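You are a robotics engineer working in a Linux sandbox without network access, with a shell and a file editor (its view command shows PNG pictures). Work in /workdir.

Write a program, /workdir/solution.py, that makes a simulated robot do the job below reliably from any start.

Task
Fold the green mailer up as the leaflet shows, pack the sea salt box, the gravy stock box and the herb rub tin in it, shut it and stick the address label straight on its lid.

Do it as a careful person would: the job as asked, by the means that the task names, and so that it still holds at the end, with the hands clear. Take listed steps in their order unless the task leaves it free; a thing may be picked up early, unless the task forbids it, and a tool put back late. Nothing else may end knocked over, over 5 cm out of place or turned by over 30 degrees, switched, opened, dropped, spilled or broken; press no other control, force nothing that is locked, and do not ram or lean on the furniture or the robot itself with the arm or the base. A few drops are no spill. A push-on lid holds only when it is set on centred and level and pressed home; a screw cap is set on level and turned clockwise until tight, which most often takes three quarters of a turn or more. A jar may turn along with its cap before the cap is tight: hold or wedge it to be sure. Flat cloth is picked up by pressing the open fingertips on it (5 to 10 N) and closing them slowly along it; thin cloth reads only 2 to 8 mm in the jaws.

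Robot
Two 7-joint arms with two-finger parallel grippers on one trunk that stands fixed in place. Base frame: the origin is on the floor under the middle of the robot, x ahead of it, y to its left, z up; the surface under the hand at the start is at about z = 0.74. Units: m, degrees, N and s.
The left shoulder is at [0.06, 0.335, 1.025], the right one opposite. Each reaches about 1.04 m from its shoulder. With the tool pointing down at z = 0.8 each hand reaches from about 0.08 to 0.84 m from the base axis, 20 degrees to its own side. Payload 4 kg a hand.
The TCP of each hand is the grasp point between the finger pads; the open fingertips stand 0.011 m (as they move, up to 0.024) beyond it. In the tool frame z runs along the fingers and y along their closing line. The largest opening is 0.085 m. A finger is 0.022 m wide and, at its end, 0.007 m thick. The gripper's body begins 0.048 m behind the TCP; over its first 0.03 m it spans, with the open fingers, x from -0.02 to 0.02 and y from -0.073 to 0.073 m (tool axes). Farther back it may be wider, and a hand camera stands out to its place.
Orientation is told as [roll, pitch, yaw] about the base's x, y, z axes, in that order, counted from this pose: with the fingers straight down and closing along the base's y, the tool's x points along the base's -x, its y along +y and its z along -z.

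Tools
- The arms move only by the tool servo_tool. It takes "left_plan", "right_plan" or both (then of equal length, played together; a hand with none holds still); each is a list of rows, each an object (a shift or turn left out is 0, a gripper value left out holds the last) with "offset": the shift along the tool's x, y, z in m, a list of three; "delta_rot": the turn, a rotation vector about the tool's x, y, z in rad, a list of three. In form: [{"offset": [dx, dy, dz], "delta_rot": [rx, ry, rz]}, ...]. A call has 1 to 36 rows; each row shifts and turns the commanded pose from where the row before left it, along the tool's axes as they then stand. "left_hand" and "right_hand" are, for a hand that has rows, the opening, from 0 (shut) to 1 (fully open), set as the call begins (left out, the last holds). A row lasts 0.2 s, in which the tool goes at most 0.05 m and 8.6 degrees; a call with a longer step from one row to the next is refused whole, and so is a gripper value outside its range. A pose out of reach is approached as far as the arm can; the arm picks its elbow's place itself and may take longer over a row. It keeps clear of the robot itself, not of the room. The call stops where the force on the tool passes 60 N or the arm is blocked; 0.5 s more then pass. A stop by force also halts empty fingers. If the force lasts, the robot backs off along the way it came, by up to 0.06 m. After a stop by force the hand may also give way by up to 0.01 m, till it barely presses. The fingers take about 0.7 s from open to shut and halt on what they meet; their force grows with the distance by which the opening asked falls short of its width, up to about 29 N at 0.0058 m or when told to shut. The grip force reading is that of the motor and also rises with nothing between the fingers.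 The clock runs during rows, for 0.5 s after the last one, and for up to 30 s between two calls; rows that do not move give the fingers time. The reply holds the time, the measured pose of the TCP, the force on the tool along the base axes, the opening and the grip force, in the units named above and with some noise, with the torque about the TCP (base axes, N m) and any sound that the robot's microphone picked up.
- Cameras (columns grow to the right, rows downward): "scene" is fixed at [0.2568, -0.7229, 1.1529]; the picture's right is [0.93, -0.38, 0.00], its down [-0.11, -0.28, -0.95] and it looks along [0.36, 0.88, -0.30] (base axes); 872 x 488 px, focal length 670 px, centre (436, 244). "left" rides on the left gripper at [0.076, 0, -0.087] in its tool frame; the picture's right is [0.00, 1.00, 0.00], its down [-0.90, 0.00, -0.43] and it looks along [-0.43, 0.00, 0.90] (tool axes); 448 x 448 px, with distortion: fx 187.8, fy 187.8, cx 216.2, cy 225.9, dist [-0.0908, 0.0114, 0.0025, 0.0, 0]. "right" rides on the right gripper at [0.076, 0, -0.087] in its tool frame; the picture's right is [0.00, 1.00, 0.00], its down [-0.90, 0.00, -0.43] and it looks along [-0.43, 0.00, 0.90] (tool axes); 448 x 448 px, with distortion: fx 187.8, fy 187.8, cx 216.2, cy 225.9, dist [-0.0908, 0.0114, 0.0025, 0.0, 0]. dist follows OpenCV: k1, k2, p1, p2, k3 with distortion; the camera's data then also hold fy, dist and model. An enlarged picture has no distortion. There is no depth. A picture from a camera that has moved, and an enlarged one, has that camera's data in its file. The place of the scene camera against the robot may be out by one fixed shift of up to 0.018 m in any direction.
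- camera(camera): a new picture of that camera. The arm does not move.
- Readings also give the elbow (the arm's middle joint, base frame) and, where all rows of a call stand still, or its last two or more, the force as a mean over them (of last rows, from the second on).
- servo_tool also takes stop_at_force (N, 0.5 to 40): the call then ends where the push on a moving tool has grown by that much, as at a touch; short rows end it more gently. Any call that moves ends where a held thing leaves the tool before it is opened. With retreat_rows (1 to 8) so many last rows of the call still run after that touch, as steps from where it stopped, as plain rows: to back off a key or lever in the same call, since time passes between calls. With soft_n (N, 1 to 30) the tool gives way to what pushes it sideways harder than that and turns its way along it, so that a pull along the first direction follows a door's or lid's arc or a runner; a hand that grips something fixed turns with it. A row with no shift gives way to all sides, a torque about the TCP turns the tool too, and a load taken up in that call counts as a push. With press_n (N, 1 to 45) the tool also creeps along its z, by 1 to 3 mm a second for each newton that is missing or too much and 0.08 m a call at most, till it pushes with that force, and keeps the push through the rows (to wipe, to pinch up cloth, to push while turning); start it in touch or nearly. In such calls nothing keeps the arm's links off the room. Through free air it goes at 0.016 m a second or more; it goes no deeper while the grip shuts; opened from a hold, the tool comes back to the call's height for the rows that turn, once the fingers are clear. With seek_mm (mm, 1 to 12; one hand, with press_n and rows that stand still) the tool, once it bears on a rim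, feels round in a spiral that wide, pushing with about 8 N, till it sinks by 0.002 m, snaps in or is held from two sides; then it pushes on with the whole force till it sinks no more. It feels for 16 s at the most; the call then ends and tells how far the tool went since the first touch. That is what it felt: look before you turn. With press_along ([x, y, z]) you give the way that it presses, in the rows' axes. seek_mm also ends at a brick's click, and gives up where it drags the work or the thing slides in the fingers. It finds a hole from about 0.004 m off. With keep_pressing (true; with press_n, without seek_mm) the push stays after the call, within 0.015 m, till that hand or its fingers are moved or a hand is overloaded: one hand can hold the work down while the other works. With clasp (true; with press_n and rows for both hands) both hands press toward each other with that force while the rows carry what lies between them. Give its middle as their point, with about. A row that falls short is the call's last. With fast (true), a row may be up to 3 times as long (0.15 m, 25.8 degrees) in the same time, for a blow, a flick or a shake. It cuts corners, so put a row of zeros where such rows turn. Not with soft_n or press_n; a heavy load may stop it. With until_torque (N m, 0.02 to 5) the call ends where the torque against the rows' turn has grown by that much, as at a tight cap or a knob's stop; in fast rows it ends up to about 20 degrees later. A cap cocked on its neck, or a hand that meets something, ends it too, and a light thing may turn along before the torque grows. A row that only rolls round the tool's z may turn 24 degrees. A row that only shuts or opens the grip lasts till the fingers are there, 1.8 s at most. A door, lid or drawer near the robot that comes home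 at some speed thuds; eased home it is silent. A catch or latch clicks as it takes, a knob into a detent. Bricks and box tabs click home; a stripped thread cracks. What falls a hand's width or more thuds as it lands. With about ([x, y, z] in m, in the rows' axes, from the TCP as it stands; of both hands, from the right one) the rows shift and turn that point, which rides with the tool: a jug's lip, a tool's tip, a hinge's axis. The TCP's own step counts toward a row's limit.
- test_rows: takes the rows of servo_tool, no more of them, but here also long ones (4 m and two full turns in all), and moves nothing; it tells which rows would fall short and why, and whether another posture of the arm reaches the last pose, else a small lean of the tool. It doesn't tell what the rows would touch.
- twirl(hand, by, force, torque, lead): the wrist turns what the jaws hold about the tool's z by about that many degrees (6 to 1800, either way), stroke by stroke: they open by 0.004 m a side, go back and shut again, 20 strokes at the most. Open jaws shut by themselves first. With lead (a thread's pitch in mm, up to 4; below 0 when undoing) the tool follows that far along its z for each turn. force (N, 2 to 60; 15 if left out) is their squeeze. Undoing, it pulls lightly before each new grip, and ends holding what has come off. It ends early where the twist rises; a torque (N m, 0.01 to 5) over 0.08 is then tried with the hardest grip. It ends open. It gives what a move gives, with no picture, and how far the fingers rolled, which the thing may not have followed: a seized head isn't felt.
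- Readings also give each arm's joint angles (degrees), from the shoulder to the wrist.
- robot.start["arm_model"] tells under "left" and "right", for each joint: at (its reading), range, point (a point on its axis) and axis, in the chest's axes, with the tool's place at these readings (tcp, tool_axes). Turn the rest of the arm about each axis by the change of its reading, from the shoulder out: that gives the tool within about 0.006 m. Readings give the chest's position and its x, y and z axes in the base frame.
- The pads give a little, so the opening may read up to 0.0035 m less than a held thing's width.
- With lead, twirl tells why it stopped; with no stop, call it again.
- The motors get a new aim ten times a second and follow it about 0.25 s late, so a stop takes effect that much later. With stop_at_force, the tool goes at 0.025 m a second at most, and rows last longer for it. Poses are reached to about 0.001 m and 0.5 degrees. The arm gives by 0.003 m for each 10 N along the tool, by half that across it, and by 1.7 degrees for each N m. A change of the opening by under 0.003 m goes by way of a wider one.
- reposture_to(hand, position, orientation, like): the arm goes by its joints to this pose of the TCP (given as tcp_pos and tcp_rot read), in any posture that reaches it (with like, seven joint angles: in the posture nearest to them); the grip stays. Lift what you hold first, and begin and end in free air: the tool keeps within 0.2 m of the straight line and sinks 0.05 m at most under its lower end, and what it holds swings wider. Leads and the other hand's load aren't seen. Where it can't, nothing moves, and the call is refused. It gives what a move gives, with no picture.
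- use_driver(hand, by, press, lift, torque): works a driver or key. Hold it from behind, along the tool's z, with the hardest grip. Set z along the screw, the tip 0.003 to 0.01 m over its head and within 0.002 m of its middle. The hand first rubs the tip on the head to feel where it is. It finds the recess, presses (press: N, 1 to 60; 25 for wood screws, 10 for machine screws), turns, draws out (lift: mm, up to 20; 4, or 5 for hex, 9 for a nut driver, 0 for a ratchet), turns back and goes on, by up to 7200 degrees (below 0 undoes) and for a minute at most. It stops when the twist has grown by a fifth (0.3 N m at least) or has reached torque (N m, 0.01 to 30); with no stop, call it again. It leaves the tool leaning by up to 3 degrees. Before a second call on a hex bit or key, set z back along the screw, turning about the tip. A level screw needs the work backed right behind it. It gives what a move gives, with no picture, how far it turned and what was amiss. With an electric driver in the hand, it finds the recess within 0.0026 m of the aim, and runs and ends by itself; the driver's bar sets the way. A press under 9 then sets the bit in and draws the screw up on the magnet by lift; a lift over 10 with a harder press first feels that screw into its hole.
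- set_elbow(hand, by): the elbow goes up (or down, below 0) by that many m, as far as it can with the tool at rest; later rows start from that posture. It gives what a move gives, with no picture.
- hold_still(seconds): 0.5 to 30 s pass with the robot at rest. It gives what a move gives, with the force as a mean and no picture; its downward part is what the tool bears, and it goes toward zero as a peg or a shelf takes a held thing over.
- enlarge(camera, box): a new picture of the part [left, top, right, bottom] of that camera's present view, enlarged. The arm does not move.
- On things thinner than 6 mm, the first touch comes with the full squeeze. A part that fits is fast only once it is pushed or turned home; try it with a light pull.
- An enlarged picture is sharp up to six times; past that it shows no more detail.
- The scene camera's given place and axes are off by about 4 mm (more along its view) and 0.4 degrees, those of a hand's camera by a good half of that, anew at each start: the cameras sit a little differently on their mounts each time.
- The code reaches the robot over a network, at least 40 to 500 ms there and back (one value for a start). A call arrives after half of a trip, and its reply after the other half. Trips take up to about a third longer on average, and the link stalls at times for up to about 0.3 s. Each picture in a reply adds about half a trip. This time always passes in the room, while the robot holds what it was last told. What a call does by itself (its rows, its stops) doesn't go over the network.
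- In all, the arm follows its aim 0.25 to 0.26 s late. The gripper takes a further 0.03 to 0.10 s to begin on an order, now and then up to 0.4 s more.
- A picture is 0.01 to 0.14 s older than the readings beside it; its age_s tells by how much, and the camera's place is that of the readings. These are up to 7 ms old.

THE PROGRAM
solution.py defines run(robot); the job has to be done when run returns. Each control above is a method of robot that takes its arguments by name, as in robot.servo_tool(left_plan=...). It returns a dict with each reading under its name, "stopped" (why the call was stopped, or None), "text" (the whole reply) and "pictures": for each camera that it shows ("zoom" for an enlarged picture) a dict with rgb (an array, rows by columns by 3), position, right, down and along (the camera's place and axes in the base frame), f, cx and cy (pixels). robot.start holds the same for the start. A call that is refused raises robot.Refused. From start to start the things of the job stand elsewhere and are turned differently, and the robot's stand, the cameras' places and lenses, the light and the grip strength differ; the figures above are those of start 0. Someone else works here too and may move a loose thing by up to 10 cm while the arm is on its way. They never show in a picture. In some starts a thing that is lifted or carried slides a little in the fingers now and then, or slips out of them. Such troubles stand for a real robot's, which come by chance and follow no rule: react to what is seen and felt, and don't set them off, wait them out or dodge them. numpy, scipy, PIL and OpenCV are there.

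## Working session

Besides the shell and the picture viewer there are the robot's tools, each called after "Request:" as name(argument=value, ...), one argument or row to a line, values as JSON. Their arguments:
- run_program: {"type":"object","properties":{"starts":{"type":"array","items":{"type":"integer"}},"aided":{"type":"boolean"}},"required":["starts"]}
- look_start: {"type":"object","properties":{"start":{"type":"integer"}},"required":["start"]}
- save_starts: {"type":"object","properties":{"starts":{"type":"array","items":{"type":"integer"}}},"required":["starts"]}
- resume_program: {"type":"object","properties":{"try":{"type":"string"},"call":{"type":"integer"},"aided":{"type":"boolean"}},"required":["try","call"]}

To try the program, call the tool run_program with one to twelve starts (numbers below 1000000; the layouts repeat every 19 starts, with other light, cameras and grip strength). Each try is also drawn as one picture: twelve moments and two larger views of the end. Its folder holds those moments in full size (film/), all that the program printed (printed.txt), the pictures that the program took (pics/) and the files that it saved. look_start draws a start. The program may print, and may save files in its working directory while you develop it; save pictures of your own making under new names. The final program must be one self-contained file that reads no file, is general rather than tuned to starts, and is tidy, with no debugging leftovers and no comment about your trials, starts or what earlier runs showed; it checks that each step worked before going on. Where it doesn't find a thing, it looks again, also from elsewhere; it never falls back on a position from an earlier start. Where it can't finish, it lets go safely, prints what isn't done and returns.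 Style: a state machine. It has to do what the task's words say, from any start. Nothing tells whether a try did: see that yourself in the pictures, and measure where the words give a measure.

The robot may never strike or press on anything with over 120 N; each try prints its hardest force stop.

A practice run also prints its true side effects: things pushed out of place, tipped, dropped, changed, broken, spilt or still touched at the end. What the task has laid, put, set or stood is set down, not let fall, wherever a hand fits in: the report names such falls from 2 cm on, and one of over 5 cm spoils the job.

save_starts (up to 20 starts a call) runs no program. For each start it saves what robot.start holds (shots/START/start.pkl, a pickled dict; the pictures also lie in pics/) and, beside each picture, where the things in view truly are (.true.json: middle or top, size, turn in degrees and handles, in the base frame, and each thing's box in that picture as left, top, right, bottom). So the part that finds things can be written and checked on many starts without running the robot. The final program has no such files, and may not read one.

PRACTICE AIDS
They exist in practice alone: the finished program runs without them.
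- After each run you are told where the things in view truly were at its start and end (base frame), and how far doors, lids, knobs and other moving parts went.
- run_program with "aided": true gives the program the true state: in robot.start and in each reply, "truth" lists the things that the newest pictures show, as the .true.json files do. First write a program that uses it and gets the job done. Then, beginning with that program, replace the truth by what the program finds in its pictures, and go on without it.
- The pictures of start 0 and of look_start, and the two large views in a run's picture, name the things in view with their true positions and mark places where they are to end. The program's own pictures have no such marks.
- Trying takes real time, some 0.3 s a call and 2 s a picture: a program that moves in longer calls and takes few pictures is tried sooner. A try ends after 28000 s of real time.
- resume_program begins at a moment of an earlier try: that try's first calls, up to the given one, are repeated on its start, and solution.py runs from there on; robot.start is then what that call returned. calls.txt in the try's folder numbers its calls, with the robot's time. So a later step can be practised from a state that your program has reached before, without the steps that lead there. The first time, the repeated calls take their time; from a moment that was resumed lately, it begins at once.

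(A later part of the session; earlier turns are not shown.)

```bash
cd /workdir && ls && cat exp.py && wc -l src/* && cat build.py
```

```text
__pycache__
bak
build.py
dev.py
dry.py
ed.py
exp.py
exp_hold.py
exp_label.py
geo0.py
ik.py
jstat.py
jumps.py
last.sh
lay.py
lib.py
m0.png
m1.png
mont.py
ortho.py
pics
runs
shots
solution.py
src
start0
tgoods.py
tloc.py
tr.py
vlib.py
MOST_FAILURES=1;RESUME=('065_start8',51,'crease the back');HIDE=('F','lbe','lfe','rbe','rfe','lo','lt','li','ro','rt','ri','lw')
def crease_back(self):
    global WRIST_REACH
    self.pin(-0.05, -0.028, 20)
    near, far = WING_EDGE
    hand,crease,first,second,tilt="right", BACK, near + 0.15 * (far - near), near + 0.6 * (far - near), 25
    span = np.linalg.norm(second - first);along = (second - first) / span;normal = np.cross(vec(0, 0, 1), along);order = np.sign(normal @ crease.outward);normal *= order
    opening = span - PAD_THICKNESS;dip = span * sin(tilt)
    def at(angle, squeeze, lean, lag, depth=dip, finger=0):
        tip = fingertips(opening, -PAD_HALF_WIDTH, order * (finger - 0.5) * span) - vec(0, 0, depth)
        point = crease.swing((first, second)[finger] - normal * squeeze, angle) - vec(0, 0, 0.0005)
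        return self.box.aim(point, heading(normal) + order * np.degrees(lag / span), along[:2] * lean, tip)
    arms=self.arms;low = np.degrees((dip + 0.007) / ((second - crease.middle) @ crease.outward))
    self.travel({hand: at(0, -0.008, -1, 0.004, -0.005)}, .06, {hand: opening})
    for reach in (.71,.71,.726,.726):
        WRIST_REACH=.25,reach;squeeze=.005
        a=at(0, squeeze, -1, 0.004, 0.0003);log('reach',reach,a.lean,within_reach(hand,a).lean)
        arms.go(hand, at(0, -0.007, -1, 0.004, 0.0017), at(0, squeeze, -1, 0.004, 0.0017),*[at(0, squeeze, -1, 0.004, 0.0003)] * 4, step=0.004)
        def N(t): self.note(t+f" z{arms.tip(hand,a.tip)[2]*1e3-740:.1f} {np.round(arms.reading['right_tcp_rot'],1)}",[hand],look=True)
        N('pushed')
        for k,x in enumerate((at(low, squeeze, -1, 0.004, 0), at(low, squeeze, tilt, 0.004, 0),at(low + 1, squeeze, tilt, -0.004, finger=1), at(low + 1, squeeze, 0, -0.005, finger=1))):
            arms.go(hand,x,step=.008);N(k and str(k) or '0')
        arms.go(hand, at(low + 2, -0.01, 0, 0), at(0, -0.01, -1, 0.004, -0.005), step=0.015, grip=opening)
    raise Stop
Dev.crease_back=crease_back
   55 src/a_head.py
  223 src/b_arms.py
   35 src/c_box.py
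  318 src/d_sight.py
   57 src/e_things.py
   60 src/e_v_table.py
  136 src/f_watch.py
  239 src/g_move.py
  349 src/h_fold.py
   65 src/i_pack.py
  176 src/j_shut.py
  173 src/k_label.py
  126 src/l_job.py
 2012 total
#!/usr/bin/env python3
import sys,glob
s=''.join(open(f).read() for f in sorted(glob.glob('/workdir/src/*.py')))
if sys.argv[1]!='final': s+=open('/workdir/dev.py').read()+open('/workdir/'+(sys.argv[2] if len(sys.argv)>2 else 'exp.py')).read()
compile(s,'s','exec');open('/workdir/solution.py','w').write(s.rstrip()+'\n')
```

```bash
cd /workdir && cat src/a_head.py src/b_arms.py src/c_box.py
```

```text
"""Fold the green mailer, pack the three goods in it, shut it and label it.

Lengths are in m and angles in degrees. The mailer's own frame has its origin on the table
under the middle of its floor, u to its right, v toward its lid and w up.
"""
import re
from collections import namedtuple
from functools import partial
from itertools import islice, product, takewhile

import cv2
import numpy as np
from scipy.sparse import csr_matrix
from scipy.sparse.csgraph import dijkstra
from scipy.spatial.transform import Rotation

HANDS = ("left", "right")
OTHER = {"left": "right", "right": "left"}
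SIDE = {"left": -1, "right": 1}


class Trouble(Exception):
    """A step did not work."""


def vec(*values):
    return np.array(values, float)


def cos(angle):
    return np.cos(np.radians(angle))


def sin(angle):
    return np.sin(np.radians(angle))


def turn(axis, angle):
    """The rotation matrix for a turn about a unit axis."""
    return Rotation.from_rotvec(np.radians(angle) * np.asarray(axis, float)).as_matrix()


def turn_z(angle):
    return np.array([[cos(angle), -sin(angle), 0], [sin(angle), cos(angle), 0], [0, 0, 1]])


def wrap(angle, period=360):
    return (angle + period / 2) % period - period / 2


def sweep(first, last, step):
    """Even steps from first to last, both included."""
    return np.linspace(first, last, max(1, int(np.ceil(abs(last - first) / step))) + 1)


# ---------------------------------------------------------------------------- the arms

FULL_OPENING = 0.085
PAD_HALF_WIDTH = 0.011
PAD_THICKNESS = 0.0065
FINGERS_DOWN = np.diag([-1.0, 1.0, -1.0])
MAX_YAW = 25        # the wrists turn through the 360 degrees below this
SHOULDER = {"left": vec(0.06, 0.335, 1.025), "right": vec(0.06, -0.335, 1.025)}
WRIST_TO_TCP = 0.3095
WRIST_REACH = 0.25, 0.71
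# Joint angles with the elbow up and the wrist far from its stops: for fingers that point down, and inward.
UPRIGHT = {"left": [15, 22, 30, 90, -10, 74, -66], "right": [10, 22, -15, 85, 5, 78, 60]}
LEVEL = {"left": [-20, 55, 3, 100, -72, 100, -20], "right": [-12, 55, -5, 105, -80, 80, 75]}

# The tool's point `tip` is to be at `point`, with the hand turned by `yaw` about the vertical
# and its wrist leaning toward the level vector `lean`, by that many degrees.
Aim = namedtuple("Aim", "point yaw lean tip")


def finger_reach(opening):
    """How far the fingertips stand beyond the TCP."""
    return np.sqrt(0.05715 ** 2 - (opening / 2 - 0.0054) ** 2) - 0.0329


def fingertips(opening=0.0, x=0.0, y=0.0):
    return vec(x, y, finger_reach(opening))


def lean_matrix(lean):
    return Rotation.from_rotvec(np.radians([-lean[1], lean[0], 0])).as_matrix()


def pose_of(aim):
    axes = lean_matrix(aim.lean) @ turn_z(aim.yaw) @ FINGERS_DOWN
    return aim.point - axes @ aim.tip, axes


def within_reach(hand, aim):
    """The aim, with the wrist leaned where it would be too far from its shoulder or too near."""
    for _ in range(12):
        place, axes = pose_of(aim)
        back = SHOULDER[hand] - (place - WRIST_TO_TCP * axes[:, 2])
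        excess = np.linalg.norm(back) - np.clip(np.linalg.norm(back), *WRIST_REACH)
        if abs(excess) < 1e-5:
            break
        aim = aim._replace(lean=aim.lean + back[:2] / np.linalg.norm(back[:2]) * np.clip(160 * excess, -8, 8))
    return aim


def wrist_yaw(yaw):
    return MAX_YAW - (MAX_YAW - yaw) % 360


def aim_of(pose, tip):
    place, axes = pose
    up = -axes[:, 2]
    level = np.hypot(up[0], up[1])
    lean = up[:2] * np.degrees(np.arctan2(level, up[2])) / max(level, 1e-9)
    spin = lean_matrix(lean).T @ axes @ FINGERS_DOWN
    return Aim(place + axes @ tip, wrist_yaw(np.degrees(np.arctan2(spin[1, 0], spin[0, 0]))), lean, tip)


def blend(first, last, share):
    return Aim(*(a + (b - a) * share for a, b in zip(first, last)))


def gap_between(first, last):
    """The distance and the angle between two poses."""
    angle = np.degrees(Rotation.from_matrix(first[1].T @ last[1]).magnitude())
    return np.linalg.norm(last[0] - first[0]), angle


class Arms:
    """Moves the hands through absolute aims and keeps the newest readings."""

    def __init__(self, robot):
        self.robot = robot
        self.reading = robot.start
        self.commanded = {hand: self.pose(hand) for hand in HANDS}
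        self.sounds = []
        self.load = None        # the good in the left hand

    def pose(self, hand):
        angles = self.reading[hand + "_tcp_rot"]
        axes = Rotation.from_euler("xyz", angles, degrees=True).as_matrix() @ FINGERS_DOWN
        return vec(*self.reading[hand + "_tcp_pos"]), axes

    def force(self, hand):
        return vec(*self.reading[hand + "_wrist_force"])

    def opening(self, hand):
        return self.reading[hand + "_opening"]

    def tip(self, hand, tip=None):
        """Where a point of the tool is; by default the middle of the fingertips."""
        place, axes = self.pose(hand)
        return place + axes @ (fingertips(self.opening(hand)) if tip is None else tip)

    def aim(self, hand, tip=None):
        """The hand's present aim."""
        return aim_of(self.commanded[hand], fingertips(self.opening(hand)) if tip is None else tip)

    def move(self, paths, grips=None, step=0.04, **options):
        """Take each hand through its list of aims; tells whether a touch ended the move."""
        rows = self._rows(paths, step)
        left_over = len(next(iter(rows.values())))
        while left_over:
            part = {hand: poses[-left_over:][:36] for hand, poses in rows.items()}
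            done, touched = self._send(part, grips or {}, options)
            if touched:
                return True
            left_over -= done
        return False

    def go(self, hand, *aims, grip=None, **options):
        return self.move({hand: aims}, None if grip is None else {hand: grip}, **options)

    def stay(self, hand, rows=3, grip=None, **options):
        """Rows that stand still: time for the fingers, and a mean force."""
        return self.go(hand, *[self.aim(hand)] * rows, grip=grip, **options)

    def shift(self, hand, by, **options):
        aim = self.aim(hand)
        return self.go(hand, aim._replace(point=aim.point + by), **options)

    def settle(self, hand):
        """In free air, take up the steady part of the arm's error."""
        place, axes = self.commanded[hand]
        self.commanded[hand] = place + 0.7 * (self.pose(hand)[0] - place), axes

    def rise(self, hands, z):
        """Take those of the hands that are lower straight up to that height."""
        aims = {hand: self.aim(hand) for hand in hands}
        paths = {hand: [aim._replace(point=vec(*aim.point[:2], z))] for hand, aim in aims.items() if aim.point[2] < z - 0.02}
        if paths:
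            self.move(paths)

    def reposture(self, hand, aim, posture):
        """Go to an aim by the joints."""
        place, axes = pose_of(within_reach(hand, aim))
        angles = Rotation.from_matrix(axes @ FINGERS_DOWN).as_euler("xyz", degrees=True)
        self.reading = self.robot.reposture_to(hand=hand, position=place.tolist(), orientation=angles.tolist(), like=posture[hand])
        self.commanded[hand] = self.pose(hand)

    def twisted(self, hand):
        """Whether the elbow has sunk or the wrist has turned over."""
        joints = self.reading[hand + "_joint angles"]
        return self.reading[hand + "_elbow"][2] < 1.22 or joints[5] < 0 or abs(joints[4]) > 100

    def balls(self, hand):
        """Middles and radii of balls that cover the light parts of an arm."""
        place, axes = self.pose(hand)
        wrist, elbow = place - WRIST_TO_TCP * axes[:, 2], vec(*self.reading[hand + "_elbow"])
        links = (place - 0.13 * axes[:, 2], wrist, 0.055), (wrist, elbow, 0.095), (elbow, SHOULDER[hand], 0.08)
        balls = [(a + (b - a) * share, radius) for a, b, radius in links for share in np.linspace(0, 1, 8)]
        return balls + [(place + axes @ (0.08, 0, -0.14), 0.05)]

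    def _rows(self, paths, step):
        """The pose after each row. Hands with equally many aims pass them together."""
        legs = {}
        for hand, aims in paths.items():
            last = self.aim(hand, aims[0].tip)
            if abs(last.yaw - aims[0].yaw) > 350:
                last = last._replace(yaw=aims[0].yaw + wrap(last.yaw - aims[0].yaw))
            legs[hand] = []
            for aim in aims:
                aim = within_reach(hand, aim)
                probes = [pose_of(blend(last, aim, share)) for share in np.linspace(0, 1, 7)]
                length, angle = 6 * np.max([gap_between(*pair) for pair in zip(probes, probes[1:])], 0)
                legs[hand].append((last, aim, max(1, int(np.ceil(max(length / step, angle / 8))))))
                last = aim
        if len({len(leg) for leg in legs.values()}) == 1:
            counts = np.max([[count for _, _, count in leg] for leg in legs.values()], 0)
            legs = {hand: [(a, b, n) for (a, b, _), n in zip(leg, counts)] for hand, leg in legs.items()}
        rows = {hand: [pose_of(blend(a, b, k / n)) for a, b, n in leg for k in range(1, n + 1)]
                for hand, leg in legs.items()}
        longest = max(map(len, rows.values()))
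        return {hand: poses + poses[-1:] * (longest - len(poses)) for hand, poses in rows.items()}

    def _send(self, rows, grips, options):
        """One call; tells how many rows are done and whether a touch ended it."""
        call = dict(options)
        for hand, poses in rows.items():
            place, axes = self.commanded[hand]
            call[hand + "_plan"] = plan = []
            for next_place, next_axes in poses:
                offset = axes.T @ (next_place - place)
                spin = Rotation.from_matrix(axes.T @ next_axes).as_rotvec()
                offset *= min(1, 0.0499 / max(np.linalg.norm(offset), 1e-9))
                spin *= min(1, 0.1495 / max(np.linalg.norm(spin), 1e-9))
                plan.append({"offset": offset.round(6).tolist(), "delta_rot": spin.round(6).tolist()})
                place, axes = place + axes @ offset, axes @ Rotation.from_rotvec(spin).as_matrix()
            self.commanded[hand] = place, axes
            if hand in grips:
                call[hand + "_hand"] = float(np.clip(grips[hand] / FULL_OPENING, 0, 1))
        self.reading = self.robot.servo_tool(**call)
        stopped = self.reading["stopped"] or ""
        self.sounds += re.findall("click|thud", self.reading["text"])
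        short = "out of reach" in self.reading["text"]
        wanted = dict(self.commanded)
        for hand in HANDS if stopped else rows if short else ():
            self.commanded[hand] = self.pose(hand)
            distance, angle = gap_between(wanted[hand], self.commanded[hand])
            if short and not stopped and (distance > 0.012 or angle > 5):
                raise Trouble(f"the {hand} hand could not reach its aim")
        if self.load and ("left the tool" in stopped or self.opening("left") < self.load.width - 0.01):
            name, self.load = self.load.name, None
            raise Trouble(f"the {name} slipped out of the hand")
        count = len(next(iter(rows.values())))
        if not stopped:
            return count, False
        touched = "as much as was asked" in stopped
        if not touched and "left the tool" not in stopped:
            raise Trouble("the arm was stopped: " + stopped)
        gaps = [[gap_between(pose, self.pose(hand)) for pose in poses] for hand, poses in rows.items()]
        done = int(np.argmin((np.array(gaps) @ [1, 0.002]).sum(0)))
        for hand in HANDS:
            # A stop also relaxes the hand that holds the work down.
            if hand not in rows and gap_between(wanted[hand], self.commanded[hand])[0] > 0.003:
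                self._send({hand: [wanted[hand]] * 2}, {}, {})
        return done, touched


# ---------------------------------------------------------------------------- the mailer

CARD = 0.003
HINGE_W = CARD / 2
HALF_LENGTH = 0.0983        # to the creases of the side walls
HALF_WIDTH = 0.059          # to the creases of the front and back walls
WALL = 0.073
EAR_HINGE, EAR = 0.095, 0.056
WALL_TOP, INNER_WALL, TAB = 0.0068, 0.072, 0.003
LID, TUCK = 0.115, 0.066
WING_HINGE, WING = 0.087, 0.066


class Frame:
    """A place on the table with a turn about the vertical."""

    def __init__(self, x, y, z, yaw):
        self.origin, self.yaw, self.axes = vec(x, y, z), yaw, turn_z(yaw)

    def to_base(self, point):
        return self.origin + np.asarray(point, float) @ self.axes.T

    def to_local(self, point):
        return (np.asarray(point, float) - self.origin) @ self.axes

    def aim(self, point, camera, lean=(0, 0), tip=None):
        """An aim in this frame; `camera` is the direction in which the hand's camera stands out."""
        return Aim(self.to_base(point), wrist_yaw(self.yaw + camera + 180), self.axes[:2, :2] @ vec(*lean),
                   fingertips() if tip is None else tip)


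TO_RIGHT, TO_BACK, TO_LEFT, TO_FRONT = 0, 90, 180, 270
OUTWARD = {"left": TO_LEFT, "right": TO_RIGHT}
```

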